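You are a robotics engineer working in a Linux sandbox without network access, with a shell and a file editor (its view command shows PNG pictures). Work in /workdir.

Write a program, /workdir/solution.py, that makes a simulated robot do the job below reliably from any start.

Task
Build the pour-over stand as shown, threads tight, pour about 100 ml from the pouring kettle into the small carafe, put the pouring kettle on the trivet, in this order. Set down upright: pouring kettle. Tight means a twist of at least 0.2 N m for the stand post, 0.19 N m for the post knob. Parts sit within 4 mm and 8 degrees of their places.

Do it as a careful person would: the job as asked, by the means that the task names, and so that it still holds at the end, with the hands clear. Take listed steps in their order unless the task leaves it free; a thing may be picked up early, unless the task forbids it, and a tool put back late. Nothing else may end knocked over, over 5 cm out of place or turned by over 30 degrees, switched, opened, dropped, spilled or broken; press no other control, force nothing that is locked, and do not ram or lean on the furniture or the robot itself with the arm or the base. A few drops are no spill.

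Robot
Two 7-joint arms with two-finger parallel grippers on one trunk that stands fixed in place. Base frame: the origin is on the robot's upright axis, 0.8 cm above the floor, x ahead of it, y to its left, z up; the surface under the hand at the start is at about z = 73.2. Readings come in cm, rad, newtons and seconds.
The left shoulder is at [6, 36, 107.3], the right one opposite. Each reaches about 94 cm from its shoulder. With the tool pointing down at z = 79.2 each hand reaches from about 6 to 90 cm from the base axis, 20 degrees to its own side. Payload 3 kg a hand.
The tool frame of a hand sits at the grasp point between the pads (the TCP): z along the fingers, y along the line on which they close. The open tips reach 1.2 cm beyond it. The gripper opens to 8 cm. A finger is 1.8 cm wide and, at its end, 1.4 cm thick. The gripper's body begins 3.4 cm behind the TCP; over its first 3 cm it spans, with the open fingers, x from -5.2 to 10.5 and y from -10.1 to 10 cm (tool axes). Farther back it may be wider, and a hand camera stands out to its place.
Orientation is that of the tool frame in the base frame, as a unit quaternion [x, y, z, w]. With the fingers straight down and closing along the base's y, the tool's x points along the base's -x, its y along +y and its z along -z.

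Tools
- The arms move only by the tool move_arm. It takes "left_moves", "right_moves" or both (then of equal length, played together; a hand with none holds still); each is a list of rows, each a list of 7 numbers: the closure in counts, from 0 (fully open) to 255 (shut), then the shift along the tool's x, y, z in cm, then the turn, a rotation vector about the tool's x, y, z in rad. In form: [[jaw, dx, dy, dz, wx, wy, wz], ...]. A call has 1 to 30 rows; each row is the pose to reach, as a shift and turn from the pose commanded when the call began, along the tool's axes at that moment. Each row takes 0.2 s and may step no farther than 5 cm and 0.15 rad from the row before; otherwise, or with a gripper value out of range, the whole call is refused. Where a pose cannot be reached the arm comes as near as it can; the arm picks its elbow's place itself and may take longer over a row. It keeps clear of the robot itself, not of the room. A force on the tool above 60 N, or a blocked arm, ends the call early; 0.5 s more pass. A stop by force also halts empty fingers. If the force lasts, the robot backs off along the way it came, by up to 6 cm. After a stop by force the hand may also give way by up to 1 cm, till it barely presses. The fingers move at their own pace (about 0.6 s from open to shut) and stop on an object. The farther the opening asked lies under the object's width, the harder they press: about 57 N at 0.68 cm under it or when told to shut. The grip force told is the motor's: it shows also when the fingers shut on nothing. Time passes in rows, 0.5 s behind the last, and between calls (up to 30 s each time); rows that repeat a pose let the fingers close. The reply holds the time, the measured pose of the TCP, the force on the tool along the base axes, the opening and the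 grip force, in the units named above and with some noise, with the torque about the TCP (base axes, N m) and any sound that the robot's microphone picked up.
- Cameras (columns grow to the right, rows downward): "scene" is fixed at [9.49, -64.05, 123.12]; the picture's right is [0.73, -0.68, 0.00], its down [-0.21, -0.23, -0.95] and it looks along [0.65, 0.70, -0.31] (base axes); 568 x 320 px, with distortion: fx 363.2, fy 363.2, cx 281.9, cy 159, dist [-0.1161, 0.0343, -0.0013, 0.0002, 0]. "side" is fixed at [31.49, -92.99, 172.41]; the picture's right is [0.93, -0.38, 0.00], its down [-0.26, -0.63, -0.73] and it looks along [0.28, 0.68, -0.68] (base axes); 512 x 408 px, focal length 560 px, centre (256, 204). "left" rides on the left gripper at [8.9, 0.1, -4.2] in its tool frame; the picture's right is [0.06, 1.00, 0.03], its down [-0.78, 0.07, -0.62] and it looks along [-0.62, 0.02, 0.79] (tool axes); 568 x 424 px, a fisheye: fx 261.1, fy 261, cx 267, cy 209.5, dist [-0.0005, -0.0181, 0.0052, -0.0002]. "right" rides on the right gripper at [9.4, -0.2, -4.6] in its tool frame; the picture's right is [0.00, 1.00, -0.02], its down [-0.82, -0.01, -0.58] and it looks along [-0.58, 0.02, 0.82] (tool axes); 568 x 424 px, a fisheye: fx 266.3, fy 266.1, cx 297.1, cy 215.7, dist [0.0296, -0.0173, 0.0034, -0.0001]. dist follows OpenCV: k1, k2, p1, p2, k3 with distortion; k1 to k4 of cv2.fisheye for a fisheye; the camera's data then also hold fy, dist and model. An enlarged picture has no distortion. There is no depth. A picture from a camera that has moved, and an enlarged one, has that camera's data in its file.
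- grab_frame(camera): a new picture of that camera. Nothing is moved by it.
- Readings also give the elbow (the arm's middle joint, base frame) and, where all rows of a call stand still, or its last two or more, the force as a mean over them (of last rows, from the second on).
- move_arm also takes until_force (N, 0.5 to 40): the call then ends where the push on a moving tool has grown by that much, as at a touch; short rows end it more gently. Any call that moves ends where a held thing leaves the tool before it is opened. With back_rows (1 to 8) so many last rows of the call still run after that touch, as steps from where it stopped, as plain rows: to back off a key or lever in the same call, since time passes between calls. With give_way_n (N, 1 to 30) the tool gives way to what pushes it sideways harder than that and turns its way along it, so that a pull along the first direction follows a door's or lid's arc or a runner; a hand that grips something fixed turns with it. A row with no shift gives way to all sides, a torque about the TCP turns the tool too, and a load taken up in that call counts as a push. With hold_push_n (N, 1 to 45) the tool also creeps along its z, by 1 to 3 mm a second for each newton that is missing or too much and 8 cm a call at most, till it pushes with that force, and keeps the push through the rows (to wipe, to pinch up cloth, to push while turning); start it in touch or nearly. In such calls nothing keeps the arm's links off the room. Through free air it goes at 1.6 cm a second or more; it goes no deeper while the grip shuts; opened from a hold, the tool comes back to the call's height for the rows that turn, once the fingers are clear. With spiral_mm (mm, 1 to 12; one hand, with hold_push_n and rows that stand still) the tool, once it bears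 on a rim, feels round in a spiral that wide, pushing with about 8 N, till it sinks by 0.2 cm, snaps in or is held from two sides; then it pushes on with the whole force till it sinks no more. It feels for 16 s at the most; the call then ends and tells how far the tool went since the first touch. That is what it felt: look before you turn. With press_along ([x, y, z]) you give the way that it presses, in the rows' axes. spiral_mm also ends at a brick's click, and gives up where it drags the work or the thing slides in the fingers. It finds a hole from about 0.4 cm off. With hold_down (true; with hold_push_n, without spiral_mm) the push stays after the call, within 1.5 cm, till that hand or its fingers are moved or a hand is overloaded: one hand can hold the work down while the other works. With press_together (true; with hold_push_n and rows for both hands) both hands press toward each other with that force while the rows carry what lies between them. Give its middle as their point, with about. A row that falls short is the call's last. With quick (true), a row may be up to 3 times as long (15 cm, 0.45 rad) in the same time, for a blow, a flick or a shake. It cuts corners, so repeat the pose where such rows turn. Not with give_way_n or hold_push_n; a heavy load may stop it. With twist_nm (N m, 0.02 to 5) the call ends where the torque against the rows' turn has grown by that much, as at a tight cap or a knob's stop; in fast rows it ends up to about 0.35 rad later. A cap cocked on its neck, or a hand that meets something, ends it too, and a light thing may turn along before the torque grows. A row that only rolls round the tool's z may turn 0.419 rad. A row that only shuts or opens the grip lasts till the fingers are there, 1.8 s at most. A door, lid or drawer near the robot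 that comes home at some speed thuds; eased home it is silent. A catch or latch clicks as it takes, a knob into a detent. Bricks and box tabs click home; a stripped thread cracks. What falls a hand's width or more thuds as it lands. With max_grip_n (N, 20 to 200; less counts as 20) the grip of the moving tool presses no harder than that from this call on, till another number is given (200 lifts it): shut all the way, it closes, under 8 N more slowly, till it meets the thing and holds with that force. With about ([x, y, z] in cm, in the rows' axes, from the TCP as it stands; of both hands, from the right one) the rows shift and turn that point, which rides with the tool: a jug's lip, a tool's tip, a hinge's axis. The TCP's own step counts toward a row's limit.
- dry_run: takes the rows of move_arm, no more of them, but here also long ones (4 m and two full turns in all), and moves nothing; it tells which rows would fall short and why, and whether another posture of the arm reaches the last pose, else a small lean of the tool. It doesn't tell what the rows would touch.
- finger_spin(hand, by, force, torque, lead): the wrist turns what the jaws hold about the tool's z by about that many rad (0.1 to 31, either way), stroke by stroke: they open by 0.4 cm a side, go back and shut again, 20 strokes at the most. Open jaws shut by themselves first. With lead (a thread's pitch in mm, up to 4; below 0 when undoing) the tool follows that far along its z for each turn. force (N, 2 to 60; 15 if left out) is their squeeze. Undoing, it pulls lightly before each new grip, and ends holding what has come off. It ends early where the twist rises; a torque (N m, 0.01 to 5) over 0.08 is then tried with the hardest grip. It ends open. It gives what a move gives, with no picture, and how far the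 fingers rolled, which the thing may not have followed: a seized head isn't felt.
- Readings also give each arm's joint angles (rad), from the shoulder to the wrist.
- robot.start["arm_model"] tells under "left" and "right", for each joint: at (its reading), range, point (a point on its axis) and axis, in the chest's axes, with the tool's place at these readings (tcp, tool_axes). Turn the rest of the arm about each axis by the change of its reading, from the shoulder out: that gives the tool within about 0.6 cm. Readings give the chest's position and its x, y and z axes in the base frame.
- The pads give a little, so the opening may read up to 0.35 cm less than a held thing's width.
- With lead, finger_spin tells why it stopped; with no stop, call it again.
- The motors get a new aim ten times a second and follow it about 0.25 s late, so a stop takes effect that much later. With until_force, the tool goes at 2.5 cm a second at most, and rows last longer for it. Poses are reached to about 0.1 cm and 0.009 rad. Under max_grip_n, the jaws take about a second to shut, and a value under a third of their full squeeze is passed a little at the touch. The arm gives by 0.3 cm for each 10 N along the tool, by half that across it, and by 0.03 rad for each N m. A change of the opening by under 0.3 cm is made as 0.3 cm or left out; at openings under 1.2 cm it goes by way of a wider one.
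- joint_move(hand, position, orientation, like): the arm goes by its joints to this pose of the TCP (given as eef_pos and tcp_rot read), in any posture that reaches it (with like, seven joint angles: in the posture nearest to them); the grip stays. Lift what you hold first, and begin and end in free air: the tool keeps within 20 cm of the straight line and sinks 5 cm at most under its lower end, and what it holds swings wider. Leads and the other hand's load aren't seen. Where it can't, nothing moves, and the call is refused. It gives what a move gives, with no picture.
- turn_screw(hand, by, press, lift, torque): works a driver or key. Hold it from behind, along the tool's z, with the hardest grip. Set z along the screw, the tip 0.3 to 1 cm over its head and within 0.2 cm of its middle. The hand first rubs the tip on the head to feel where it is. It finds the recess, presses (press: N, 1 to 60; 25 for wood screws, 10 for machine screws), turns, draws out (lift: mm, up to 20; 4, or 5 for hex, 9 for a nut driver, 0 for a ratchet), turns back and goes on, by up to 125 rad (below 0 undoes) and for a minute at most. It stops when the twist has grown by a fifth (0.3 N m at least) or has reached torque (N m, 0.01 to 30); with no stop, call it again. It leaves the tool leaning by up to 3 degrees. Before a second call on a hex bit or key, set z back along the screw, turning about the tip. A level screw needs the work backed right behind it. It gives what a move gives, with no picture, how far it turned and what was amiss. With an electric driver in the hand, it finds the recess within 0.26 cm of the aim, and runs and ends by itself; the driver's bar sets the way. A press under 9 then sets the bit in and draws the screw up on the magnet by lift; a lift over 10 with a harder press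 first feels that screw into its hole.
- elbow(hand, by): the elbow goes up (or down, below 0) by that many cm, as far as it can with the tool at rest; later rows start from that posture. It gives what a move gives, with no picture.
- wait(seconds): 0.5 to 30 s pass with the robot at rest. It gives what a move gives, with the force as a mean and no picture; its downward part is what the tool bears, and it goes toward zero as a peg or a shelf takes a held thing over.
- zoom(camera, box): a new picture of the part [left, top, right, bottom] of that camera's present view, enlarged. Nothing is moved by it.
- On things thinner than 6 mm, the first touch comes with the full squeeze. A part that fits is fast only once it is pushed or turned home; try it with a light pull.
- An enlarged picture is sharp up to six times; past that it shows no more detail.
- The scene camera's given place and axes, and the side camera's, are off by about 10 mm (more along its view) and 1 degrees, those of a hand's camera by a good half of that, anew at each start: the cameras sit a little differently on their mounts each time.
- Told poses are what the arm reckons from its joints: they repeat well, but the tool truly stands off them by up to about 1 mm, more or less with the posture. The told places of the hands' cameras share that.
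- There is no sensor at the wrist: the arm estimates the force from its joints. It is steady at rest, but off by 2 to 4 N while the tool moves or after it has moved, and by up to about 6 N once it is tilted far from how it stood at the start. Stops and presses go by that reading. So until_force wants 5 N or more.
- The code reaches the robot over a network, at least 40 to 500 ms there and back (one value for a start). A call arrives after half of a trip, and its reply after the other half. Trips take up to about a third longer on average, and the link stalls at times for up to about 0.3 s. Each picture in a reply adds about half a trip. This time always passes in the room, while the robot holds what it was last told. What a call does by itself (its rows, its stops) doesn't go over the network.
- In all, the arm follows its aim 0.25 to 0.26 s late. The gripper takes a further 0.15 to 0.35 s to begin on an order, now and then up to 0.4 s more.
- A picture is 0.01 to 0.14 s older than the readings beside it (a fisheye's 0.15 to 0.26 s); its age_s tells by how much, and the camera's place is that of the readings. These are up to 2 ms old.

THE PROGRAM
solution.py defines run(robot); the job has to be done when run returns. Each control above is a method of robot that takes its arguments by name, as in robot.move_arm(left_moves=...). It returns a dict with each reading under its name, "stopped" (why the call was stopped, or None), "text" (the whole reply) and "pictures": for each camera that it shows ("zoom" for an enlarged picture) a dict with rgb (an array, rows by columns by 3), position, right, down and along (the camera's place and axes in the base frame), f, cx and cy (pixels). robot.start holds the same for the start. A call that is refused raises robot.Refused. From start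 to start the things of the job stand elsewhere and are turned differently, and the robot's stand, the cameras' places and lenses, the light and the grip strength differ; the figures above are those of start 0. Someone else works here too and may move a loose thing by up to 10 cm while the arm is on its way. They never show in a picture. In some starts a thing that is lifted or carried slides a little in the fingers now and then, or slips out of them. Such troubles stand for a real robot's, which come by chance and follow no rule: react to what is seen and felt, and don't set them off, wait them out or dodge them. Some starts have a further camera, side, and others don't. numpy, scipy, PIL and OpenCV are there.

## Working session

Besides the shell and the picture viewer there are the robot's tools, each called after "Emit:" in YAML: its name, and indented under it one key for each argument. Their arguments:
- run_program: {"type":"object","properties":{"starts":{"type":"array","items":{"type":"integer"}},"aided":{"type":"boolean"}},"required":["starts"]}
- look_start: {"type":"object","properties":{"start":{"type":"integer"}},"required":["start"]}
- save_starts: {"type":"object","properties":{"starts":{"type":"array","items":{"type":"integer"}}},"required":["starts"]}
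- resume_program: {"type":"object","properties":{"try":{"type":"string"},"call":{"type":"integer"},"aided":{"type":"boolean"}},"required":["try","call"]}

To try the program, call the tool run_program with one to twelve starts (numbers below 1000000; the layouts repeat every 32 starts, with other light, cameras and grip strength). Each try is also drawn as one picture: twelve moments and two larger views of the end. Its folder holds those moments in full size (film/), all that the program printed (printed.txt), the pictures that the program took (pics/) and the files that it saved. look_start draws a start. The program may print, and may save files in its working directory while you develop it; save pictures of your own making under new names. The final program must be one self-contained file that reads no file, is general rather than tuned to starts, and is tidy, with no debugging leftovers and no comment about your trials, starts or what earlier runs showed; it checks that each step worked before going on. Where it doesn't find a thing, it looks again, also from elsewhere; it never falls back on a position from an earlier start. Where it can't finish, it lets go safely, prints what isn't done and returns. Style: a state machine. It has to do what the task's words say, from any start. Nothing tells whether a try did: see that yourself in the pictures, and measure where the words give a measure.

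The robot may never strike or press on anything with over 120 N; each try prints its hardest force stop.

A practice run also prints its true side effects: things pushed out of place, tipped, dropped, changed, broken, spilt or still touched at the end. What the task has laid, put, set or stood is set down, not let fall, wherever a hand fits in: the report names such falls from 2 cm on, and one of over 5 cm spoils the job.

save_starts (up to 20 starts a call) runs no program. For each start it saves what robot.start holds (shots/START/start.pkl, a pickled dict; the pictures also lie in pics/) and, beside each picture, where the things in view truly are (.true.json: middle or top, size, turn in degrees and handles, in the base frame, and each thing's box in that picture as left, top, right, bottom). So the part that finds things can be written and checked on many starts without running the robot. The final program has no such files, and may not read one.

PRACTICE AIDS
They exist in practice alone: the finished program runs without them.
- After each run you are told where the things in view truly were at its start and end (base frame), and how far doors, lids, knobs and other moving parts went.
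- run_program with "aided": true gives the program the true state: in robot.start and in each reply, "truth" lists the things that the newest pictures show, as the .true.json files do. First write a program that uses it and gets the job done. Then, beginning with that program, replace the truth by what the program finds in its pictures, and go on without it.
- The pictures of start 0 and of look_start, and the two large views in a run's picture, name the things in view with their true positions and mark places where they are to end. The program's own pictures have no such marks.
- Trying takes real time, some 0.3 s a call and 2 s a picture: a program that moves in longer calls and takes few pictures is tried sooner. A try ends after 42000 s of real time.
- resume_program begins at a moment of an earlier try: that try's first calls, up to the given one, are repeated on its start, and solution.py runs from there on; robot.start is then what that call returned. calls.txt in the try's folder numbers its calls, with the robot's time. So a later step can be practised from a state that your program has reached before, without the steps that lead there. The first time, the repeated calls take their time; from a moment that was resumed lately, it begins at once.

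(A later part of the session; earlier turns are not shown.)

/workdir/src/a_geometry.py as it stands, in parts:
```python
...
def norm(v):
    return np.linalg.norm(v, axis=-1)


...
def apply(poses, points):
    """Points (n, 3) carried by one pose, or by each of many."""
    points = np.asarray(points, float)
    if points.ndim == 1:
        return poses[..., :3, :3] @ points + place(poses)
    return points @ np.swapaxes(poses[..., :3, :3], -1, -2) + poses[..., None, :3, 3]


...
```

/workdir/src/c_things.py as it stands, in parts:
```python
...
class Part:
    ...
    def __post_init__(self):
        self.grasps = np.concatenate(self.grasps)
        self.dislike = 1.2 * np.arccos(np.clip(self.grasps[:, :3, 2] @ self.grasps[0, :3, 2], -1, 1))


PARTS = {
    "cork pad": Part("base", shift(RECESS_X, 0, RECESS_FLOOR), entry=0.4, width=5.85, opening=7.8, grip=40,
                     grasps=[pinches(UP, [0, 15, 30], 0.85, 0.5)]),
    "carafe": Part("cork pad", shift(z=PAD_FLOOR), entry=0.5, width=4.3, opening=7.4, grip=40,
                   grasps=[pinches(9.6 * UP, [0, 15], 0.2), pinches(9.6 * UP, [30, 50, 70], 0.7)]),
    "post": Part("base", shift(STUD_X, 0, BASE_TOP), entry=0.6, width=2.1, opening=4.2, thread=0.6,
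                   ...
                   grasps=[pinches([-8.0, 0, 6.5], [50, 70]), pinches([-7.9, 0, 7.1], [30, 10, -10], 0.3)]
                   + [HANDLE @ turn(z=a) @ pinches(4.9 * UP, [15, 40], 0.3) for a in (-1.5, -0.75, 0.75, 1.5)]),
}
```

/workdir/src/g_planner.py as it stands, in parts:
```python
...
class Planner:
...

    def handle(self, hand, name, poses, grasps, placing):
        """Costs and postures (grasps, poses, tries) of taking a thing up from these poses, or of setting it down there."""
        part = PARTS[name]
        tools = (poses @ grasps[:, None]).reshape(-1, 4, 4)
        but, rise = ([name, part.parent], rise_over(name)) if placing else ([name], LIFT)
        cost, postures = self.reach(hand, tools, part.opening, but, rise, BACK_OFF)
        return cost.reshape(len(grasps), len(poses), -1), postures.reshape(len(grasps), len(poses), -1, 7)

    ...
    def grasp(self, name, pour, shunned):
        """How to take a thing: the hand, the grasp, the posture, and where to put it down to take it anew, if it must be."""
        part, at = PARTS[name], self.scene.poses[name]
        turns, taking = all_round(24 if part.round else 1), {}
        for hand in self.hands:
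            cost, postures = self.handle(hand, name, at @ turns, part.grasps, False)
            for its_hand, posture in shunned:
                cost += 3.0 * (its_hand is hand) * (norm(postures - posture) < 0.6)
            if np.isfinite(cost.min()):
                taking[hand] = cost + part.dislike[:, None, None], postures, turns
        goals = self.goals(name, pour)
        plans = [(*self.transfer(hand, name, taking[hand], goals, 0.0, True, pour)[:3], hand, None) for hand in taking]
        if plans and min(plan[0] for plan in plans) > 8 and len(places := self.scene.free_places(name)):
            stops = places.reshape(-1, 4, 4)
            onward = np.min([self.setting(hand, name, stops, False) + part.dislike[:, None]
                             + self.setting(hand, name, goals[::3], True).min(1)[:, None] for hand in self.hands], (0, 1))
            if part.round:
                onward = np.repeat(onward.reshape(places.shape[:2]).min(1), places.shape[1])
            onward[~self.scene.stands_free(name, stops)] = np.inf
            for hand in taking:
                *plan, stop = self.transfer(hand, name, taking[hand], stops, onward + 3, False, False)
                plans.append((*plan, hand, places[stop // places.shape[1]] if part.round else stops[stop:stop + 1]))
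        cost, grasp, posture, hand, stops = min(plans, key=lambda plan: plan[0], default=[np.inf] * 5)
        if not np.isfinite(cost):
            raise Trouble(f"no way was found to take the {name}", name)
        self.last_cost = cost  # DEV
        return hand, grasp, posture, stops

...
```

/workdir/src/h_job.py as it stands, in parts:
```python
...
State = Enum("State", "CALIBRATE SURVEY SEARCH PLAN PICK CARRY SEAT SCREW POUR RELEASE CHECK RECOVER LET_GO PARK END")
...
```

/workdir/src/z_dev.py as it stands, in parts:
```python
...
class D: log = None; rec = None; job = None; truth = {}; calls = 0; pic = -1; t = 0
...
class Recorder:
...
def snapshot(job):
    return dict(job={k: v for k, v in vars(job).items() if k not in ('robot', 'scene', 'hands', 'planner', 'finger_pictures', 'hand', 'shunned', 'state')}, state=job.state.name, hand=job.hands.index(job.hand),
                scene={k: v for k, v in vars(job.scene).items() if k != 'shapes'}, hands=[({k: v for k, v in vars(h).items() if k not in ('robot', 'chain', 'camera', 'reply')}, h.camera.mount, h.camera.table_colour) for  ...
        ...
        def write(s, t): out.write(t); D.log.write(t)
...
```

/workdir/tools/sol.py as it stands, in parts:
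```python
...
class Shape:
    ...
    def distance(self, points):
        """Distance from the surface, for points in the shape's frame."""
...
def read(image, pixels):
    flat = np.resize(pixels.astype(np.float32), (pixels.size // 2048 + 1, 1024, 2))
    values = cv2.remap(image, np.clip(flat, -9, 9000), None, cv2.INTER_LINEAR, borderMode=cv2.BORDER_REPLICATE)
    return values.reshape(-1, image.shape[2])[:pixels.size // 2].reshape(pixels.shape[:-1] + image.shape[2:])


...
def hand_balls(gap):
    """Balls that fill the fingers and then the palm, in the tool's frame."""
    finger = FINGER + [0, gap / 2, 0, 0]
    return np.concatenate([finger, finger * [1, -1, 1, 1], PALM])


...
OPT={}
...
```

```bash
cd /workdir && cat src/h_job.py src/z_dev.py tools/build.py tools/plan1.py tools/vlib.py tools/tags.py tools/mont.py
```

```text
from g_planner import *


# ---------------------------------------------------------------- the job

WANTED_ML, ML_PER_RAD = 100.0, 670.0
ROUGH_TABLE = 73.8
SNUG_NM, TIGHT_NM = 0.25, 0.45
MOST_TROUBLES = 7
STEPS = {"cork pad": "lay the cork pad in the base", "carafe": "stand the carafe on the pad",
         "post": "screw the post onto the base", "brass arm": "put the brass arm on the post",
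         "knob": "screw the knob onto the post", "dripper": "set the dripper in the ring",
         "water": "pour 100 ml into the carafe", "kettle": "put the kettle on the trivet"}


State = Enum("State", "CALIBRATE SURVEY SEARCH PLAN PICK CARRY SEAT SCREW POUR RELEASE CHECK RECOVER LET_GO PARK END")


class Job:
    """The state machine. Each state has a method of its name, which does its work and gives the next state."""

    def __init__(self, robot):
        self.robot, self.scene = robot, Scene()
        self.hands = [Hand(robot, "left"), Hand(robot, "right")]
        self.planner = Planner(self.scene, self.hands)
        self.state, self.todo, self.lost, self.shunned, self.troubles = State.CALIBRATE, list(STEPS), [], [], 0
        self.hand, self.grasp, self.posture, self.stops, self.goal = self.hands[0], None, None, None, None
        self.finger_pictures, self.poured = [], 0.0

    def run(self):
        while self.state is not State.END:
            self.state = self.advance()
        for step in self.todo:
            print("Not done:", STEPS[step])

    def advance(self):
        try:
            return getattr(self, self.state.name.lower())()
        except (Trouble, self.robot.Refused) as trouble:
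            print(f"Trouble in {self.state.name}: {trouble}")
            self.troubles += 1
            self.lost += [name for name in getattr(trouble, "lost", ()) if name not in self.lost]
            if self.state in (State.LET_GO, State.PARK):
                return State(self.state.value + 1)
            return State.RECOVER if self.troubles <= MOST_TROUBLES else State.LET_GO

    @property
    def name(self):
        """The thing that the present step handles."""
        return "kettle" if self.todo[0] == "water" else self.todo[0]

    @property
    def part(self):
        return PARTS[self.name]

    @property
    def helper(self):
        return self.planner.other(self.hand)

    # ------------------------------------------------------------ states

    def calibrate(self):
        """Finds how the cameras sit on the hands, and the base, the table and the leaflet from above."""
        self.finger_pictures, pictures = [], []
        for hand in self.hands:
            if self.troubles:
                hand.glide([pose(6 * heading(2.4 * self.troubles)) @ hand.tool], 0.5)
            own = []
            for opening, sides in ((2, [0]), (8, [-5.3, 5.3])):
                hand.grip(opening)
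                hand.stay(2)
                own += [hand.look(apply(hand.tool, [(1, y - 3.5, -3.6), (1, y + 3.5, -3.6), (1, y, 2.2)])) for y in sides]
            rough_mount(own)
            calibrate(own)
            self.finger_pictures += own
            pictures.append(hand.look())
        middle = np.r_[np.mean([place(hand.tool)[:2] for hand in self.hands], 0) + [10, 0], ROUGH_TABLE]
        self.scene.find_room(pictures, middle)
        return State.SURVEY

    def survey(self):
        """Looks at both sides of the base from two places each, and finds every thing of the job."""
        scene, pictures = self.scene, []
        for hand in self.hands:
            left = scene.poses["room"][:3, 1]
            target, eyes = place(scene.poses["base"]) + left * 14 * hand.outward, []
            self.make_way(hand)
            for _ in range(2):
                self.travel(hand, *self.planner.viewpoint(hand, target, [48], [58, 72], eyes, scene.poses))
                pictures += [hand.look(apply(pose(target) @ all_round(8), [30, 0, 3])), hand.look(self.outline("base"))]
                eyes.append(pictures[-1].eye)
        scene.poses["base"] = calibrate(self.finger_pictures, scene.shapes["base"], scene.poses["base"], pictures[1::2])
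        scene.refit_room(pictures[::2])
        self.lost = scene.search(LOOSE, pictures[::2], place(scene.poses["base"]), 44)
        scene.note_clutter(pictures[::2])
        return State.SEARCH

    def search(self):
        """Looks for lost things from more and more places."""
        scene, pictures = self.scene, []
        if not self.lost:
            return State.PLAN
        free = [hand for hand in self.hands if not hand.held]
        for turn_ in range(6):
            target = place(scene.poses["base"]) + scene.poses["room"][:3, 1] * (-18 if self.lost[0] in LOOSE[:2] else 18)
            if self.lost[0] in scene.poses and turn_ < 4:
                target = apply(scene.poses[self.lost[0]], scene.shapes[self.lost[0]].middle)
            hand = min(free, key=lambda hand: norm(hand.chain.points[0] - target))
            self.make_way(hand)
            hand.grip(8)
            eyes = [picture.eye for picture in pictures]
            self.travel(hand, *self.planner.viewpoint(hand, target, [40, 52], [45, 60, 75], eyes, scene.poses))
            pictures.append(hand.look(apply(pose(target) @ all_round(8), [22 + 3 * turn_, 0, 0])))
            if turn_:
                self.lost = scene.search(self.lost, pictures[-3:], target, 20 + 5 * turn_)
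            if not self.lost:
                return State.PLAN
        raise Trouble(f"not found: {', '.join(self.lost)}")

    def plan(self):
        if not self.todo:
            return State.PARK
        if self.name in self.scene.built:
            return State.CHECK
        if self.hand.held:
            return State.CARRY
        self.hand, self.grasp, self.posture, self.stops = self.planner.grasp(self.name, self.todo[0] == "water", self.shunned)
        return State.PICK

    def pick(self):
        hand, name, part, scene = self.hand, self.name, self.part, self.scene
        self.make_way(hand)
        hand.grip(part.opening)
        self.travel(hand, scene.poses[name] @ self.grasp @ shift(z=-BACK_OFF), self.posture)
        self.check_surroundings(hand)
        self.measure([name], hand.look(self.outline(name)))
        tool, hand.way_out = scene.poses[name] @ self.grasp, hand.tool
        if hand.follow([tool @ shift(z=1.5 - BACK_OFF), tool], 0.12, until_force=8):
            raise Trouble(f"the hand met something on its way to the {name}", name)
        hand.grip(0, part.grip)
        if abs(hand.gap - part.width) > 0.35:
            raise Trouble(f"the fingers missed the {name}", name)
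        astray = place(inverse(hand.tool) @ tool)
        hand.held, hand.hold = name, shift(y=-astray[1]) @ inverse(hand.tool) @ scene.poses.pop(name)
        hand.way_out = shift(z=LIFT) @ hand.tool
        self.withdraw(hand)
        return State.CARRY

    def carry(self):
        hand, name, pour = self.hand, self.name, self.todo[0] == "water" and self.stops is None
        self.measure_hold(hand.look(self.outline(name)))
        self.make_way(hand)
        goals = self.planner.goals(name, pour) if self.stops is None else self.stops
        grasp = inverse(hand.hold)
        if name == "kettle":
            cost, _, goal, way = self.planner.level_ways(hand, hand.q[None], (hand.tool @ hand.hold)[None], grasp[None], goals, pour)
            if not np.isfinite(cost):
                raise Trouble("no way was found to carry the kettle")
            hand.glide(way, 0.4)
            self.goal = goals[goal]
        else:
            cost, postures = self.planner.handle(hand, name, goals, grasp[None], self.stops is None)
            self.goal, posture = self.planner.cheapest(cost[0], postures[0], goals, f"set the {name} down")
            self.travel(hand, shift(z=rise_over(name) if self.stops is None else LIFT) @ self.goal @ grasp, posture)
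        return State.POUR if pour else State.SEAT

    def seat(self):
        """Aims the held thing at its place by sight, lowers it till it bears, and feels for the hole if it stays high."""
        hand, name, part, scene = self.hand, self.name, self.part, self.scene
        self.check_surroundings(hand)
        hand.way_out, parents = hand.tool, list(dict.fromkeys(["base"] * (name != "kettle") + [part.parent]))
        on_parent = inverse(scene.poses[part.parent]) @ self.goal
        for attempt in range(5):
            picture = hand.look(self.outline(name, *parents * (self.stops is None)))
            self.measure_hold(picture)
            if self.stops is None and attempt == 0:
                self.measure(parents, picture)
                self.goal = scene.poses[part.parent] @ on_parent
            aim = pose(heading(2.4 * self.troubles) * 0.13 * np.sqrt(self.troubles) * (name == "post")) @ self.goal
            if attempt and norm(place(hand.tool @ hand.hold)[:2] - place(aim)[:2]) < 0.05 + 0.2 * (name == "kettle"):
                break
            hand.glide([shift(z=part.entry + 1.0 - 0.15 * attempt) @ aim @ inverse(hand.hold)], 0.1)
        hand.follow([shift(z=self.goal[2, 3] - 0.7 - (hand.tool @ hand.hold)[2, 3]) @ hand.tool], 0.035, until_force=6)
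        self.check_grip()
        high = (hand.tool @ hand.hold)[2, 3] - self.goal[2, 3]
        dev("seat", high=high)  # DEV
        if self.stops is None and name not in ("kettle", "carafe") and (high > 0.45 * part.entry or name == "knob"):
            found = hand.stay(3, hold_push_n=8, spiral_mm=4, press_along=(-hand.tool[2, :3]).tolist())
            self.check_grip()
            high = (hand.tool @ hand.hold)[2, 3] - self.goal[2, 3] - 0.15 * ("sank" in (found or ""))
            dev("spiral", high=high, found=found)  # DEV
        if not -0.6 < high < (0.55 * part.entry + 0.05 if self.stops is None else 0.6):
            raise Trouble(f"the {name} did not come to rest in its place")
        scene.poses[name] = self.goal
        return State.SCREW if part.thread and self.stops is None else State.RELEASE

    def screw(self):
        """Screws the post or the knob tight; for the knob, the other hand keeps the brass arm over the carafe."""
        hand, name = self.hand, self.name
        hand.held, hand.way_out, top = None, hand.tool @ shift(z=-BACK_OFF), hand.tool[2, 3]
        if name == "knob":
            tool, posture = self.planner.backstop(self.helper)
            self.helper.grip(0, 20)
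            self.travel(self.helper, tool @ shift(z=-BACK_OFF), posture)
            self.helper.way_out = self.helper.tool
            self.helper.glide([tool], 0.12)
        for _ in range(6):
            if hand.spin(25, SNUG_NM) and (hand.spin(0.25, TIGHT_NM) or hand.spin(0.25, TIGHT_NM)):
                break
        else:
            raise Trouble(f"the {name} does not get tight", name)
        dev("screw", sank=top - hand.tool[2, 3])  # DEV
        self.scene.poses[name] = self.scene.seat(name)
        self.withdraw(self.helper)
        return State.RELEASE

    def release(self):
        hand = self.hand
        hand.grip(self.part.opening)
        hand.held, hand.way_out = None, hand.tool @ shift(z=-BACK_OFF)
        if self.stops is None and self.name != "kettle":
            self.scene.poses[self.name] = self.scene.seat(self.name)
            self.scene.built.append(self.name)
        self.withdraw(hand)
        return State.CHECK if self.stops is None else State.PLAN

    def check(self):
        """Sees that the thing sits in its place."""
        scene, name = self.scene, self.name
        picture = self.hand.look(self.outline(name, self.part.parent))
        self.measure(["trivet" if name == "kettle" else "base"], picture)
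        at = fit(scene.shapes[name], scene.poses[name], [picture], (1, 1, 0.05, 0.03, 0.03, 0.2 * (not self.part.round)), self.covers(name))
        off = norm(place(at) - place(scene.seat(name)))
        dev("check", off=place(at) - place(scene.seat(name)), rot=np.degrees(rotvec(inverse(scene.poses[name]) @ at)), like=scene.likeness(name, at, [picture], self.covers(name)))  # DEV
        return self.step_done()

    def pour(self):
        """Tips the kettle bit by bit over the dripper while the other hand's camera watches the level in the carafe."""
        hand, scene = self.hand, self.scene
        target = place(scene.poses["carafe"]) + 4 * UP
        self.helper.grip(8)
        self.travel(self.helper, *self.planner.viewpoint(self.helper, target, [27, 36], [17, 25], (), ["base", "cork pad", "carafe"]))
        self.measure(["base", "cork pad"], self.helper.look(self.outline("base", "carafe")))
        view, carafe = self.outline("cork pad", "carafe"), scene.poses["carafe"]
        empty = self.helper.look(view)
        yaw, tilt, step, hand.way_out = yaw_of(self.goal), 0.0, np.radians(8), hand.tool
        while self.poured < WANTED_ML - 4:
            tilt += step
            if tilt > MOST_TILT + 0.1:
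                raise Trouble("the kettle gives too little water")
            self.measure_hold(hand.look(self.outline("kettle")))
            hand.glide([self.planner.pouring(yaw, tilt) @ inverse(hand.hold)], 0.15)
            weights = [hand.weigh(1.0), hand.weigh(1.5)]
            while len(weights) < 9 and (abs(weights[-2] - weights[-1]) > 3 or (self.poured and len(weights) < 4)):
                weights.append(hand.weigh(1.5))
            volumes, merit = water_levels(self.helper.look(view), empty, carafe)
            merit *= (volumes > max(self.poured - 5, 10)) & (volumes < self.poured + 90)
            if merit.max() > 0.3:
                self.poured = volumes[merit.argmax()]
            dev("pour", tilt=np.degrees(tilt), ml=volumes[merit.argmax()], merit=merit.max(), w=np.diff(weights))  # DEV
            step = np.clip(0.9 * (WANTED_ML - self.poured) / ML_PER_RAD, 0.008, 0.052)
        hand.glide([self.planner.pouring(yaw, back) @ inverse(hand.hold) for back in np.linspace(tilt, 0, 8)[1:]], 0.3)
        hand.way_out = None
        return self.step_done()

    def recover(self):
        """Gets both hands into free air, and notes a thing that has left the fingers."""
        if "room" not in self.scene.poses:
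            return State.CALIBRATE
        hand = self.hand
        if hand.held and abs(hand.gap - self.part.width) > 0.35:
            self.scene.poses[hand.held] = pose(np.r_[apply(hand.tool @ hand.hold, self.scene.shapes[hand.held].middle)[:2], self.scene.table])
            self.lost, hand.held = list(dict.fromkeys([hand.held, *self.lost])), None
        if not hand.held:
            hand.grip(self.part.opening)
            if not self.lost and self.posture is not None:
                self.shunned.append((hand, self.posture))
        for each in (self.helper, hand):
            self.withdraw(each)
        return State.SEARCH if len(self.scene.poses) > 3 else State.SURVEY

    def let_go(self):
        """Gives up: puts a held thing down on the table."""
        return State.PARK

    def park(self):
        for hand in (self.hand, self.helper):
            self.make_way(hand)
        return State.END

    # ------------------------------------------------------------ what the states share

    def step_done(self):
        self.todo.pop(0)
        self.troubles, self.shunned, self.stops = 0, [], None
        return State.PLAN

    def travel(self, hand, tool, posture):
        """Takes the hand through free air to the pose, in about this posture."""
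        goal = hand.chain.track(posture[None], tool[None], 6)[0][0]
        route = self.planner.route(hand, goal)
        for a, b in zip(route, route[1:]):
            stops = np.linspace(a, b, int(abs(b - a)[:6].max() / 1.2) + 2)[1:]
            for q, at in zip(stops, hand.chain.forward(stops)[0]):
                hand.swing(q, at)
        hand.stay(1)

    def withdraw(self, hand):
        if hand.way_out is not None:
            way_out, hand.way_out = hand.way_out, None
            hand.glide([way_out], 0.2)

    def make_way(self, hand):
        """Parks the other arm at its side, unless it holds something."""
        other = self.planner.other(hand)
        posture = np.array([0.55 * other.outward * other.chain.axes[0, 2], -0.55, 0, 2.15, 0, 1.55, np.clip(other.q[6], -2, 0.5)])
        if not other.held and abs(other.q - posture).max() > 0.25:
            self.travel(other, other.chain.forward(posture[None])[0][0], posture)

    def pose_of(self, name):
        return self.hand.tool @ self.hand.hold if name == self.hand.held else self.scene.poses[name]

    def outline(self, *names):
        """Points round these things, for a picture to take in."""
        points = np.concatenate([apply(self.pose_of(name), self.scene.shapes[name].hull) for name in names])
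        return (points + 1.2 * np.r_[np.eye(3), -np.eye(3)][:, None]).reshape(-1, 3)

    def covers(self, name):
        """What may hide a thing."""
        held = self.hand.held
        return self.scene.solids(name) + ([(self.scene.shapes[held], self.pose_of(held))] if held not in (None, name) else [])

    def measure(self, names, picture):
        """Sets the poses of resting things by a picture from close by."""
        for name in names:
            at = self.scene.refit(name, self.scene.poses[name], [picture], self.covers(name))
            likeness = self.scene.likeness(name, at, [picture], self.covers(name))
            dev("measure", name=name, at=at, by=place(at) - place(self.scene.poses[name]), like=likeness)  # DEV
            if likeness is not None and likeness < 0.8:
                raise Trouble(f"the {name} is not where it was", "base" if name in self.scene.built else name)
            self.scene.move(name, at)

    def check_surroundings(self, hand):
        """Makes sure that the loose things in view still stand where they were seen."""
        scene, picture = self.scene, hand.look()
        for name in LOOSE:
            if name in scene.poses and name not in scene.built:
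                seen = in_sight(picture, apply(scene.poses[name], scene.shapes[name].hull), self.covers(name))
                if seen.mean() > 0.7:
                    at = scene.refit(name, scene.poses[name], [picture], self.covers(name), (0.5, 0.25))
                    dev("around", name=name, like=scene.likeness(name, at, [picture], self.covers(name)))  # DEV

    def check_grip(self):
        if abs(self.hand.gap - self.part.width) > 0.35:
            raise Trouble(f"the {self.name} has left the fingers")

    def measure_hold(self, picture):
        """Sees how the held thing sits in the fingers now."""
        hand, shape = self.hand, self.scene.shapes[self.name]
        self.check_grip()
        freedom = (0.3, 0.03, 0.3, 0.02, 0.1, 0.05)
        at = fit(shape, picture.tool @ hand.hold, [picture], freedom, (), picture.tool, (0.6, 0.3, 0.15, 0.08))
        change = inverse(picture.tool) @ at @ inverse(hand.hold)  # DEV
        dev("hold", name=self.name, at=at, by=place(change), rot=np.degrees(rotvec(change)), like=self.scene.likeness(self.name, at, [picture], ()))  # DEV
        hand.hold = inverse(picture.tool) @ at


def run(robot):
    Job(robot).run()
# dev only: recorder, log and resume
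import pickle, time, sys, os, traceback
np.set_printoptions(suppress=True, precision=2, linewidth=200)
TN = {'cork pad':'cork pad','carafe':'small carafe','brass arm':'brass arm','dripper':'cone dripper','post':'stand post','knob':'post knob','kettle':'pouring kettle','trivet':'trivet','base':'stand base'}
class D: log = None; rec = None; job = None; truth = {}; calls = 0; pic = -1; t = 0
def truth_error(name, at):
    t = D.truth.get(TN.get(name))
    return None if t is None else apply(at, D.job.scene.shapes[name].middle) - t['centre']
def dev(tag, **k):
    if D.log is None: return
    pickle.dump(('dev', tag, dict(k), D.pic), D.rec)
    if 'at' in k: k['err'] = truth_error(k['name'], k.pop('at'))
    print('   ', tag, 'p%d' % D.pic, *[f'{n}={np.round(v, 2) if isinstance(v, (float, np.ndarray, list)) else v}'.replace('name=', '') for n, v in k.items() if v is not None], file=D.log, flush=True)
class Recorder:
    def __init__(s, robot): s.robot, s.start, s.Refused = robot, robot.start, robot.Refused
    def __getattr__(s, name):
        def call(**k):
            try: r = getattr(s.robot, name)(**k)
            except s.Refused as e: print('    REFUSED', name, e, file=D.log, flush=True); raise
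            D.calls += 1; t0 = D.t; D.t = r.get('time_s', D.t); q = {a: b for a, b in r.items() if a != 'pictures'}
            for c, p in (r.get('pictures') or {}).items():
                D.pic += 1; D.truth = {t['name']: t for t in r.get('truth') or [] if 'centre' in t}
                h = D.job.hands[k['camera'] == 'right']; j = D.job
                pickle.dump(('pic', dict(p, rgb=cv2.imencode('.png', p['rgb'])[1]), dict(side=h.side, gap=h.gap, told=h.camera.told, mount=h.camera.mount, colour=h.camera.table_colour, state=j.state.name, step=j.todo[:1], poses=dict(j.scene.poses), built=list(j.scene.built), held=j.hand.held, hold=j.hand.hold, tool=j.hand.tool, truth=D.truth), D.pic), D.rec)
            pickle.dump(('call', name, k, q), D.rec); D.rec.flush()
            odd = {a: b for a, b in q.items() if 'out of reach' in a or 'stops so far' in a or 'sound' in a or 'heard' in a or a == 'fingers rolled'}
            if name == 'joint_move':
                e = abs(np.array(r[k['hand'] + '_joint angles']) - k['like']).max()
                if e > 0.15: odd['posture off'] = round(e, 2)
            if odd or (r.get('stopped') and 'as much as was asked' not in r['stopped']): print('    !', name, k.get('by', ''), (r.get('stopped') or '')[:130], odd, file=D.log, flush=True)
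            return r
        return call
def snapshot(job):
    return dict(job={k: v for k, v in vars(job).items() if k not in ('robot', 'scene', 'hands', 'planner', 'finger_pictures', 'hand', 'shunned', 'state')}, state=job.state.name, hand=job.hands.index(job.hand),
                scene={k: v for k, v in vars(job.scene).items() if k != 'shapes'}, hands=[({k: v for k, v in vars(h).items() if k not in ('robot', 'chain', 'camera', 'reply')}, h.camera.mount, h.camera.table_colour) for h in job.hands])
def restore(job, s):
    vars(job).update(s['job']); vars(job.scene).update(s['scene']); job.state = State[s['state']]; job.hand = job.hands[s['hand']]
    for h, (v, m, c) in zip(job.hands, s['hands']): vars(h).update(v); h.camera.mount, h.camera.table_colour = m, c
def records(run):
    with open(f'/workdir/runs/{run}/rec.pkl', 'rb') as f:
        while True:
            try: yield pickle.load(f)
            except Exception: return
def run(robot):
    D.log, D.rec = open('log.txt', 'w'), open('rec.pkl', 'wb'); rb = Recorder(robot); snap = None; D.t = robot.start['time_s']
    if D.t > 0:
        for r in records(OPT['resume']):
            if r[0] == 'start': rb.start = r[1]
            if r[0] == 'snap' and r[1] <= D.t + 0.05 and (snap is None or r[1] > snap[1]): snap = r
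    pickle.dump(('start', rb.start), D.rec)
    job = D.job = Job(rb)
    if snap: restore(job, snap[2]); D.calls = snap[3]; [h.note(robot.start) for h in job.hands]
    advance = job.advance
    def traced():
        if OPT.get('until') in (job.state.name, *job.todo[:1]): return State.END
        pickle.dump(('snap', D.t, snapshot(job), D.calls), D.rec)
        print(job.state.name, job.todo[:1], job.hand.side, 'via' * (job.stops is not None), 'call', D.calls, 't', D.t, 'cpu %.0f' % time.process_time(), 'cost %.1f' % getattr(job.planner, 'last_cost', 0), file=D.log, flush=True)
        n = job.troubles; s = advance()
        return s
    job.advance = traced
    class Tee:
        def write(s, t): out.write(t); D.log.write(t)
        def flush(s): out.flush(); D.log.flush()
    out, sys.stdout = sys.stdout, Tee()
    try: job.run(); print('poured %.0f' % job.poured, 'cpu %.0f' % time.process_time())
    except Exception: print(traceback.format_exc()[-900:])
    finally: sys.stdout = out; D.log.close(); D.rec.close()
"""build.py [dev] [key=value ...] [out=FILE]"""
import sys,re,glob
dev='dev' in sys.argv; opt=dict(a.split('=') for a in sys.argv[1:] if '=' in a)
parts=[re.sub(r'^from [a-h]_\w+ import \*\n','',open(f).read(),flags=re.M).strip('\n') for f in sorted(glob.glob('/workdir/src/[a-h]_*.py'))]
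s='\n\n\n'.join(parts)+'\n'
if dev: s='import os; os.environ["OPENBLAS_NUM_THREADS"]="1"\n'+s+f'\nOPT={opt}\n'+open('/workdir/src/z_dev.py').read()
else: s=re.sub(r'^.*# DEV\n','',s,flags=re.M)
open(opt.get('out','/workdir/solution.py'),'w').write(s)
if dev: open('/workdir/tools/sol.py','w').write(s)
compile(s,'solution.py','exec'); print(len(s.splitlines()),'lines')
# offline planner test on the shown layouts (true poses)
import sys,json,glob; sys.path.insert(0,'/workdir/tools')
from sol import *
class Fake:
    Refused=KeyError
    def __init__(s,st): s.start=st
def setup(s):
    st=pickle.load(open(f'/workdir/shots/{s}/start.pkl','rb')); job=Job(Fake(st)); sc=job.scene
    f=f'/workdir/data/scene{s}.pkl'
    if os.path.exists(f): sc.poses=pickle.load(open(f,'rb'))
    return job
if __name__=='__main__':
    job=setup(0); S=job.scene.shapes; print(len(FINGER),len(PALM))
    for n,p in PARTS.items():
        b=hand_balls(p.opening); d=S[n].distance(apply(p.grasps,b[:,:3]))-b[:,3]; z=(apply(p.grasps,b[:,:3])[...,2]-b[:,3]).min(1)
        print(n,'\n finger',d[:,:-len(PALM)].min(1),'\n palm',d[:,-len(PALM):].min(1)+.5,'\n z',z)
import sys,pickle,glob,time; sys.path.insert(0,'/workdir/src'); sys.path.insert(0,'/workdir/tools')
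from d_vision import *
from mont import mont
from fingcal import load
def draw(p,pts,col=(0,0,255),im=None):
    im=p.shot['rgb'][...,::-1].copy() if im is None else im
    for u in p.project(pts):
        if np.all(abs(u)<2000): cv2.circle(im,tuple(int(round(v*8)) for v in u),3,col,-1,cv2.LINE_AA,3)
    return im
def overlay(p,items,im=None):
    im=p.shot['rgb'][...,::-1].copy() if im is None else im
    for sh,at in items:
        X=apply(at,sh.contour(apply(inverse(at),p.eye))[0]); draw(p,X[p.shows(X)],(255,0,255),im)
    return im
NAMES={'cork pad':'cork pad','carafe':'small carafe','brass arm':'brass arm','dripper':'cone dripper','post':'stand post','knob':'post knob','kettle':'pouring kettle','trivet':'trivet','base':'stand base'}
def terr(name,sh,at,T):
    t=T.get(NAMES.get(name))
    if not t: return np.zeros(3)
    c=np.array(t['centre']) if 'centre' in t else np.array(t['top'])-[0,0,.37]
    return apply(at,sh.middle)-c
import pickle,sys,cv2,numpy as np,re
sys.path.insert(0,'/workdir/tools'); from mont import mont
pics,log=pickle.load(open(sys.argv[1]+'/data.pkl','rb'))
def im(p):
    i=p['rgb'][...,::-1].copy(); cv2.putText(i,p['tag'],(5,30),0,1,(0,255,255),2); return i
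mont([im(p) for p in pics if re.match(sys.argv[2],p['tag'])],'tmp/a.png',int(sys.argv[3]),float(sys.argv[4]))
import sys, cv2, numpy as np
def mont(files, out, cols=2, scale=1.0, rot=False, labels=True):
    ims=[cv2.imread(f) if isinstance(f,str) else f for f in files]
    if rot: ims=[i[::-1,::-1].copy() for i in ims]
    if scale!=1: ims=[cv2.resize(i,None,fx=scale,fy=scale,interpolation=cv2.INTER_CUBIC if scale>1 else cv2.INTER_AREA) for i in ims]
    h=max(i.shape[0] for i in ims); w=max(i.shape[1] for i in ims)
    rows=(len(ims)+cols-1)//cols
    M=np.zeros((rows*h,cols*w,3),np.uint8)
    for k,i in enumerate(ims):
        r,c=divmod(k,cols); M[r*h:r*h+i.shape[0],c*w:c*w+i.shape[1]]=i
        if labels and isinstance(files[k],str):
            cv2.putText(M,'/'.join(files[k].split('/')[-3:]).replace('/pics',''),(c*w+3,r*h+12),0,0.4,(0,255,255),1)
    cv2.imwrite(out,M)
if __name__=='__main__':
    import argparse
    p=argparse.ArgumentParser(); p.add_argument('out'); p.add_argument('files',nargs='+'); p.add_argument('-c',type=int,default=2); p.add_argument('-s',type=float,default=1); p.add_argument('-r',action='store_true')
    a=p.parse_args(); mont(a.files,a.out,a.c,a.s,a.r)
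```

```bash
cd /workdir && python tools/plan1.py
```

```text
22 58
cork pad 
 finger [0.9 0.9 0.9 0.9 0.9 0.9] 
 palm [3.85 3.46 2.81 3.85 3.46 2.81] 
 z [ 0.65  0.67 -0.9   0.65  0.67  0.68]
carafe 
 finger [1.47 1.41 1.47 1.41 1.29 1.4  1.47 1.29 1.4  1.47] 
 palm [1.02 0.52 1.02 0.52 0.57 0.64 0.8  0.57 0.64 0.8 ] 
 z [ 8.6   8.51  8.6   8.51  7.32  3.31 -0.2   8.9   8.79  6.31]
post 
 finger [1. 1. 1. 1. 1. 1. 1. 1. 1. 1. 1. 1. 1.] 
 palm [ 0.4   1.06  1.45  1.95  0.45  1.45  1.95  0.85  1.9  -0.8   1.9   0.8  -1.7 ] 
 z [13.7   3.74  1.38 -0.4   9.91  7.99  6.2  -1.12 -4.4   5.24  2.2  -4.16  2.2 ]
brass arm 
 finger [0.85 0.85 0.85 0.85 0.85 0.85 0.85 0.85 0.85 0.85 0.42 0.42 0.67 0.42 0.67 0.42 0.42 0.67 0.42 0.67 0.37 0.37 0.64 0.37 0.71 0.37 0.37 0.64 0.37 0.71] 
 palm [ 3.75  3.36  3.55  2.19  3.38  3.75  1.04  3.55 -0.95  3.38  3.75  3.36  3.39  2.19  2.9   3.75  1.92  3.39  0.85  2.9   3.75  3.36  3.39  2.19  2.9   3.75  1.92  3.39  0.85  2.9 ] 
 z [ 1.15  1.17  1.17  1.19 -0.39  1.15  1.17  1.17 -0.39  1.19  1.15  1.17  1.17  1.19 -0.39  1.15  1.17  1.17 -0.39  1.19  1.15  1.17  1.17  1.19 -0.39  1.15  1.17  1.17 -0.39  1.19]
knob 
 finger [0.81 0.81 0.81 0.81 0.81 0.81] 
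 palm [3.   2.81 2.7  3.   2.81 2.7 ] 
 z [ 0.3   0.32 -1.23  0.3   0.32  0.34]
dripper 
 finger [0.86 0.9  0.94 0.9  0.9  0.86 0.9  0.94 0.9  0.9 ] 
 palm [2.2  1.64 1.64 0.96 0.96 2.2  1.64 1.64 0.96 0.96] 
 z [3.71 3.67 3.67 2.62 1.48 3.71 3.67 3.67 1.48 2.62]
kettle 
 finger [ 1.1   1.1   1.1   1.1   1.1   1.1   1.1   1.1   1.1   1.1  -0.55 -0.3  -0.55 -0.3   1.06  1.06  1.06  1.06  0.97  1.06  0.97  1.06 -0.55 -0.3  -0.55 -0.3 ] 
 palm [ 1.73  1.71  1.73  1.71  2.11  1.42  0.9   2.11  1.42 -1.1  -1.3  -1.3  -1.3  -1.3   1.05  2.12  1.05  2.12  1.05  2.01  1.05  2.01 -1.3  -1.3  -1.3  -1.3 ] 
 z [-0.24 -3.54  5.24  2.97  4.48  6.14  6.14  6.05  6.14  6.14  5.51  2.63  5.51  5.44  5.73  4.01  5.73  5.63  5.73  4.01  5.73  5.63  5.51  2.63  5.51  5.44]
```

View /workdir/start0/pics/000_side.png

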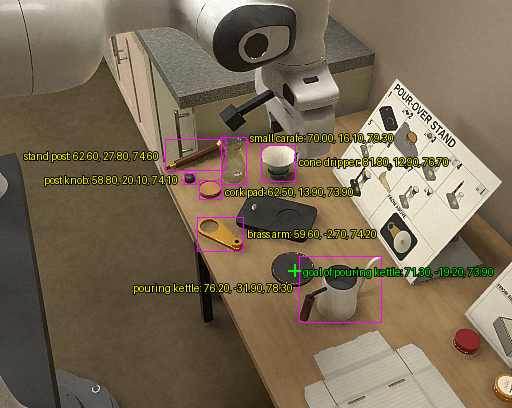

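```bash
cd /workdir && python - <<'E'
import re
def sub(f,a,b,n=1):
    s=open(f).read(); assert s.count(a)>=1,(f,a); open(f,'w').write(s.replace(a,b) if n==0 else s.replace(a,b,n))
sub('src/c_things.py','''        self.dislike = 1.2 * np.arccos(np.clip(self.grasps[:, :3, 2] @ self.grasps[0, :3, 2], -1, 1))\n''','')
sub('src/c_things.py','(-1.5, -0.75, 0.75, 1.5)','(-1.0, -0.5, 0.5, 1.0)')
sub('src/g_planner.py','''    def handle(self, hand''','''    def dislike(self, name):
        """What each grasp of a thing costs against the best one; infinite where the open hand would touch the thing."""
        part, balls = PARTS[name], hand_balls(PARTS[name].opening)
        room = (self.scene.shapes[name].distance(apply(part.grasps, balls[:, :3])) - balls[:, 3]).min(1)
        return np.where(room > -0.2, 1.2 * norm(part.grasps[:, :3, 2] - part.grasps[0, :3, 2]), np.inf)

    def handle(self, hand''')
sub('src/g_planner.py','part.dislike','self.dislike(name)',0)
E
cat > tools/ed.py <<'E'
def sub(f,a,b,n=1):
    f='/workdir/src/'+f if not f.startswith(('/','tools','src')) else f
    s=open(f).read(); assert s.count(a)>=1,(f,a); assert n!=1 or s.count(a)==1,('many',f,a); open(f,'w').write(s.replace(a,b))
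E
python tools/build.py dev until=PLAN && python tools/plan1.py | tail -4
```

```text
1708 lines
kettle 
 finger [1.1  1.1  1.1  1.1  1.1  1.1  1.1  1.1  1.1  1.1  0.77 0.91 0.77 0.91 1.   1.02 1.   1.02 1.02 1.04 1.02 1.04 0.77 0.91 0.77 0.91] 
 palm [ 1.73  1.71  1.73  1.71  2.11  1.42  0.9   2.11  1.42 -1.1   0.01  1.46  0.01  1.46  1.26  2.08  1.1   2.08  1.26  2.08  1.1   2.08  0.01  1.46  0.01  1.46] 
 z [-0.24 -3.54  5.24  2.97  4.48  6.14  6.14  6.05  6.14  6.14  5.63  3.61  5.63  5.53  5.85  4.31  5.85  5.74  5.85  4.31  5.85  5.74  5.63  3.61  5.63  5.53]
```

Emit:
run_program:
  starts: [10]
  aided: true

```text
start 10: the program ran to its end; ended at 0 s after 0 calls; force stops 0; side effects: none; picture: runs/026_start10/film.png
truly, at the start (base frame, cm): cork pad middle [54.7, 26.9, 74.7], turned -76.0 degrees; small carafe middle [76.6, 37.3, 80.2], turned -38.0 degrees; brass arm middle [58.3, 14.7, 75.0], turned -75.0 degrees; cone dripper middle [71.3, 48.0, 77.6], turned -47.0 degrees; stand post middle [51.6, 42.5, 75.4], turned 131.0 degrees; post knob middle [69.7, 35.9, 75.0], turned -145.0 degrees; pouring kettle middle [72.8, -8.3, 79.1], turned -158.0 degrees; trivet top [64.6, 0.1, 74.8], turned -168.0 degrees; trivet middle [64.6, 0.1, 74.4], turned -78.0 degrees
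truly, at the end (base frame, cm): cork pad middle [54.7, 26.9, 74.7], turned -76.0 degrees; small carafe middle [76.6, 37.3, 80.2], turned -38.0 degrees; brass arm middle [58.3, 14.7, 75.0], turned -75.0 degrees; cone dripper middle [71.3, 48.0, 77.6], turned -47.0 degrees; stand post middle [51.6, 42.5, 75.4], turned 131.0 degrees; post knob middle [69.7, 35.9, 75.0], turned -145.0 degrees; pouring kettle middle [72.8, -8.3, 79.1], turned -158.0 degrees; trivet top [64.6, 0.1, 74.8], turned -168.0 degrees; trivet middle [64.6, 0.1, 74.4], turned -78.0 degrees
Traceback (most recent call last):
  File "solution.py", line 1706, in run
    try: job.run(); print('poured %.0f' % job.poured, 'cpu %.0f' % time.process_time())
         ~~~~~~~^^
  File "solution.py", line 1302, in run
    self.state = self.advance()
                 ~~~~~~~~~~~~^^
  File "solution.py", line 1697, in traced
    pickle.dump(('snap', D.t, snapshot(job), D.calls), D.rec)
    ~~~~~~~~~~~^^^^^^^^^^^^^^^^^^^^^^^^^^^^^^^^^^^^^^^^^^^^^^
AttributeError: Can't get local object 'run.<locals>.traced'
```

```bash
cd /workdir && PYTHONPATH=tools python - <<'E'
from ed import sub
sub('z_dev.py',"'shunned', 'state')","'shunned', 'state', 'advance')")
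E
python tools/build.py dev until=PLAN
```

```text
1708 lines
```

Emit:
run_program:
  starts: [10]
  aided: true

```text
start 10: the program ran to its end; ended at 45 s after 36 calls; force stops 0; side effects: none; picture: runs/027_start10/film.png
truly, at the start (base frame, cm): cork pad middle [54.7, 26.9, 74.7], turned -76.0 degrees; small carafe middle [76.6, 37.3, 80.2], turned -38.0 degrees; brass arm middle [58.3, 14.7, 75.0], turned -75.0 degrees; cone dripper middle [71.3, 48.0, 77.6], turned -47.0 degrees; stand post middle [51.6, 42.5, 75.4], turned 131.0 degrees; post knob middle [69.7, 35.9, 75.0], turned -145.0 degrees; pouring kettle middle [72.8, -8.3, 79.1], turned -158.0 degrees; trivet top [64.6, 0.1, 74.8], turned -168.0 degrees; trivet middle [64.6, 0.1, 74.4], turned -78.0 degrees
truly, at the end (base frame, cm): cork pad middle [54.7, 26.9, 74.7], turned -76.0 degrees; small carafe middle [76.6, 37.3, 80.2], turned -38.0 degrees; brass arm middle [58.3, 14.7, 75.0], turned -75.0 degrees; cone dripper middle [71.3, 48.0, 77.6], turned -47.0 degrees; stand post middle [51.6, 42.5, 75.4], turned 131.0 degrees; post knob middle [69.7, 35.9, 75.0], turned -145.0 degrees; pouring kettle middle [72.8, -8.3, 79.1], turned -158.0 degrees; trivet top [64.6, 0.1, 74.8], turned -168.0 degrees; stand base middle [73.1, 17.6, 75.5], turned -70.0 degrees; trivet middle [64.6, 0.1, 74.4], turned -78.0 degrees
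Not done: lay the cork pad in the base
Not done: stand the carafe on the pad
Not done: screw the post onto the base
Not done: put the brass arm on the post
Not done: screw the knob onto the post
Not done: set the dripper in the ring
Not done: pour 100 ml into the carafe
Not done: put the kettle on the trivet
poured 0 cpu 11
```

```bash
cd /workdir && cat runs/027_start10/log.txt
```

```text
CALIBRATE ['cork pad'] left  call 0 t 0.0 cpu 0 cost 0.0
    room p7 base merit=[1.19 1.05 1.19 1.19]
    room p7 room merit=[1.19 1.19 0.87 1.22]
    room p7 leaflet merit=[1.23 0.73 0.69 0.66]
SURVEY ['cork pad'] left  call 16 t 13.4 cpu 3 cost 0.0
SEARCH ['cork pad'] left  call 36 t 44.1 cpu 11 cost 1.0
Not done: lay the cork pad in the base
Not done: stand the carafe on the pad
Not done: screw the post onto the base
Not done: put the brass arm on the post
Not done: screw the knob onto the post
Not done: set the dripper in the ring
Not done: pour 100 ml into the carafe
Not done: put the kettle on the trivet
poured 0 cpu 11
```

```bash
cd /workdir && PYTHONPATH=tools python - <<'E'
from ed import sub
sub('z_dev.py',"""        if OPT.get('until') in (job.state.name, *job.todo[:1]): return State.END
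        pickle.dump(('snap', D.t, snapshot(job), D.calls), D.rec)
""","""        pickle.dump(('snap', D.t, snapshot(job), D.calls), D.rec)
        if OPT.get('until', '').replace('-', ' ') in (job.state.name, *job.todo[:1]): job.todo = []; return State.END
""")
E
python tools/build.py dev
```

```text
1708 lines
```

Emit:
run_program:
  starts: [10]
  aided: true

```text
start 10: the program ran to its end; ended at 774 s after 338 calls; force stops 0; side effects: none; picture: runs/028_start10/film.png
truly, at the start (base frame, cm): cork pad middle [54.7, 26.9, 74.7], turned -76.0 degrees; small carafe middle [76.6, 37.3, 80.2], turned -38.0 degrees; brass arm middle [58.3, 14.7, 75.0], turned -75.0 degrees; cone dripper middle [71.3, 48.0, 77.6], turned -47.0 degrees; stand post middle [51.6, 42.5, 75.4], turned 131.0 degrees; post knob middle [69.7, 35.9, 75.0], turned -145.0 degrees; pouring kettle middle [72.8, -8.3, 79.1], turned -158.0 degrees; trivet top [64.6, 0.1, 74.8], turned -168.0 degrees; trivet middle [64.6, 0.1, 74.4], turned -78.0 degrees
truly, at the end (base frame, cm): cork pad middle [74.1, 14.6, 76.1], turned -131.0 degrees; small carafe middle [74.1, 14.7, 82.7], turned -63.0 degrees; brass arm middle [58.3, 14.7, 75.0], turned -75.0 degrees; cone dripper middle [71.3, 48.0, 77.6], turned -47.0 degrees; stand post middle [71.0, 23.3, 84.8], turned -131.0 degrees; post knob middle [69.7, 35.9, 75.0], turned -145.0 degrees; pouring kettle middle [72.8, -8.3, 79.1], turned -158.0 degrees; trivet top [64.6, 0.1, 74.8], turned -168.0 degrees
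truly, parts that move: sample box inner wall turns from 90 (shut) to 0 (open) degrees: -0 at the start, -0 to -0 on the way, -0 at the end; sample box wall top turns from 90 (shut) to 0 (open) degrees: -0 at the start, -0 to -0 on the way, -0 at the end; sample box front wall turns from 90 (shut) to 0 (open) degrees: -0 at the start, -0 to -0 on the way, -0 at the end; sample box left front ear turns from 90 (shut) to 0 (open) degrees: -0 at the start, -0 to -0 on the way, -0 at the end
Trouble in SCREW: the post does not get tight
Trouble in SEARCH: not found: post
Trouble in SEARCH: not found: post
Trouble in SEARCH: not found: post
Trouble in SEARCH: not found: post
Trouble in SEARCH: not found: post
Trouble in SEARCH: not found: post
Trouble in SEARCH: not found: post
Not done: screw the post onto the base
Not done: put the brass arm on the post
Not done: screw the knob onto the post
Not done: set the dripper in the ring
Not done: pour 100 ml into the carafe
Not done: put the kettle on the trivet
poured 0 cpu 77
```

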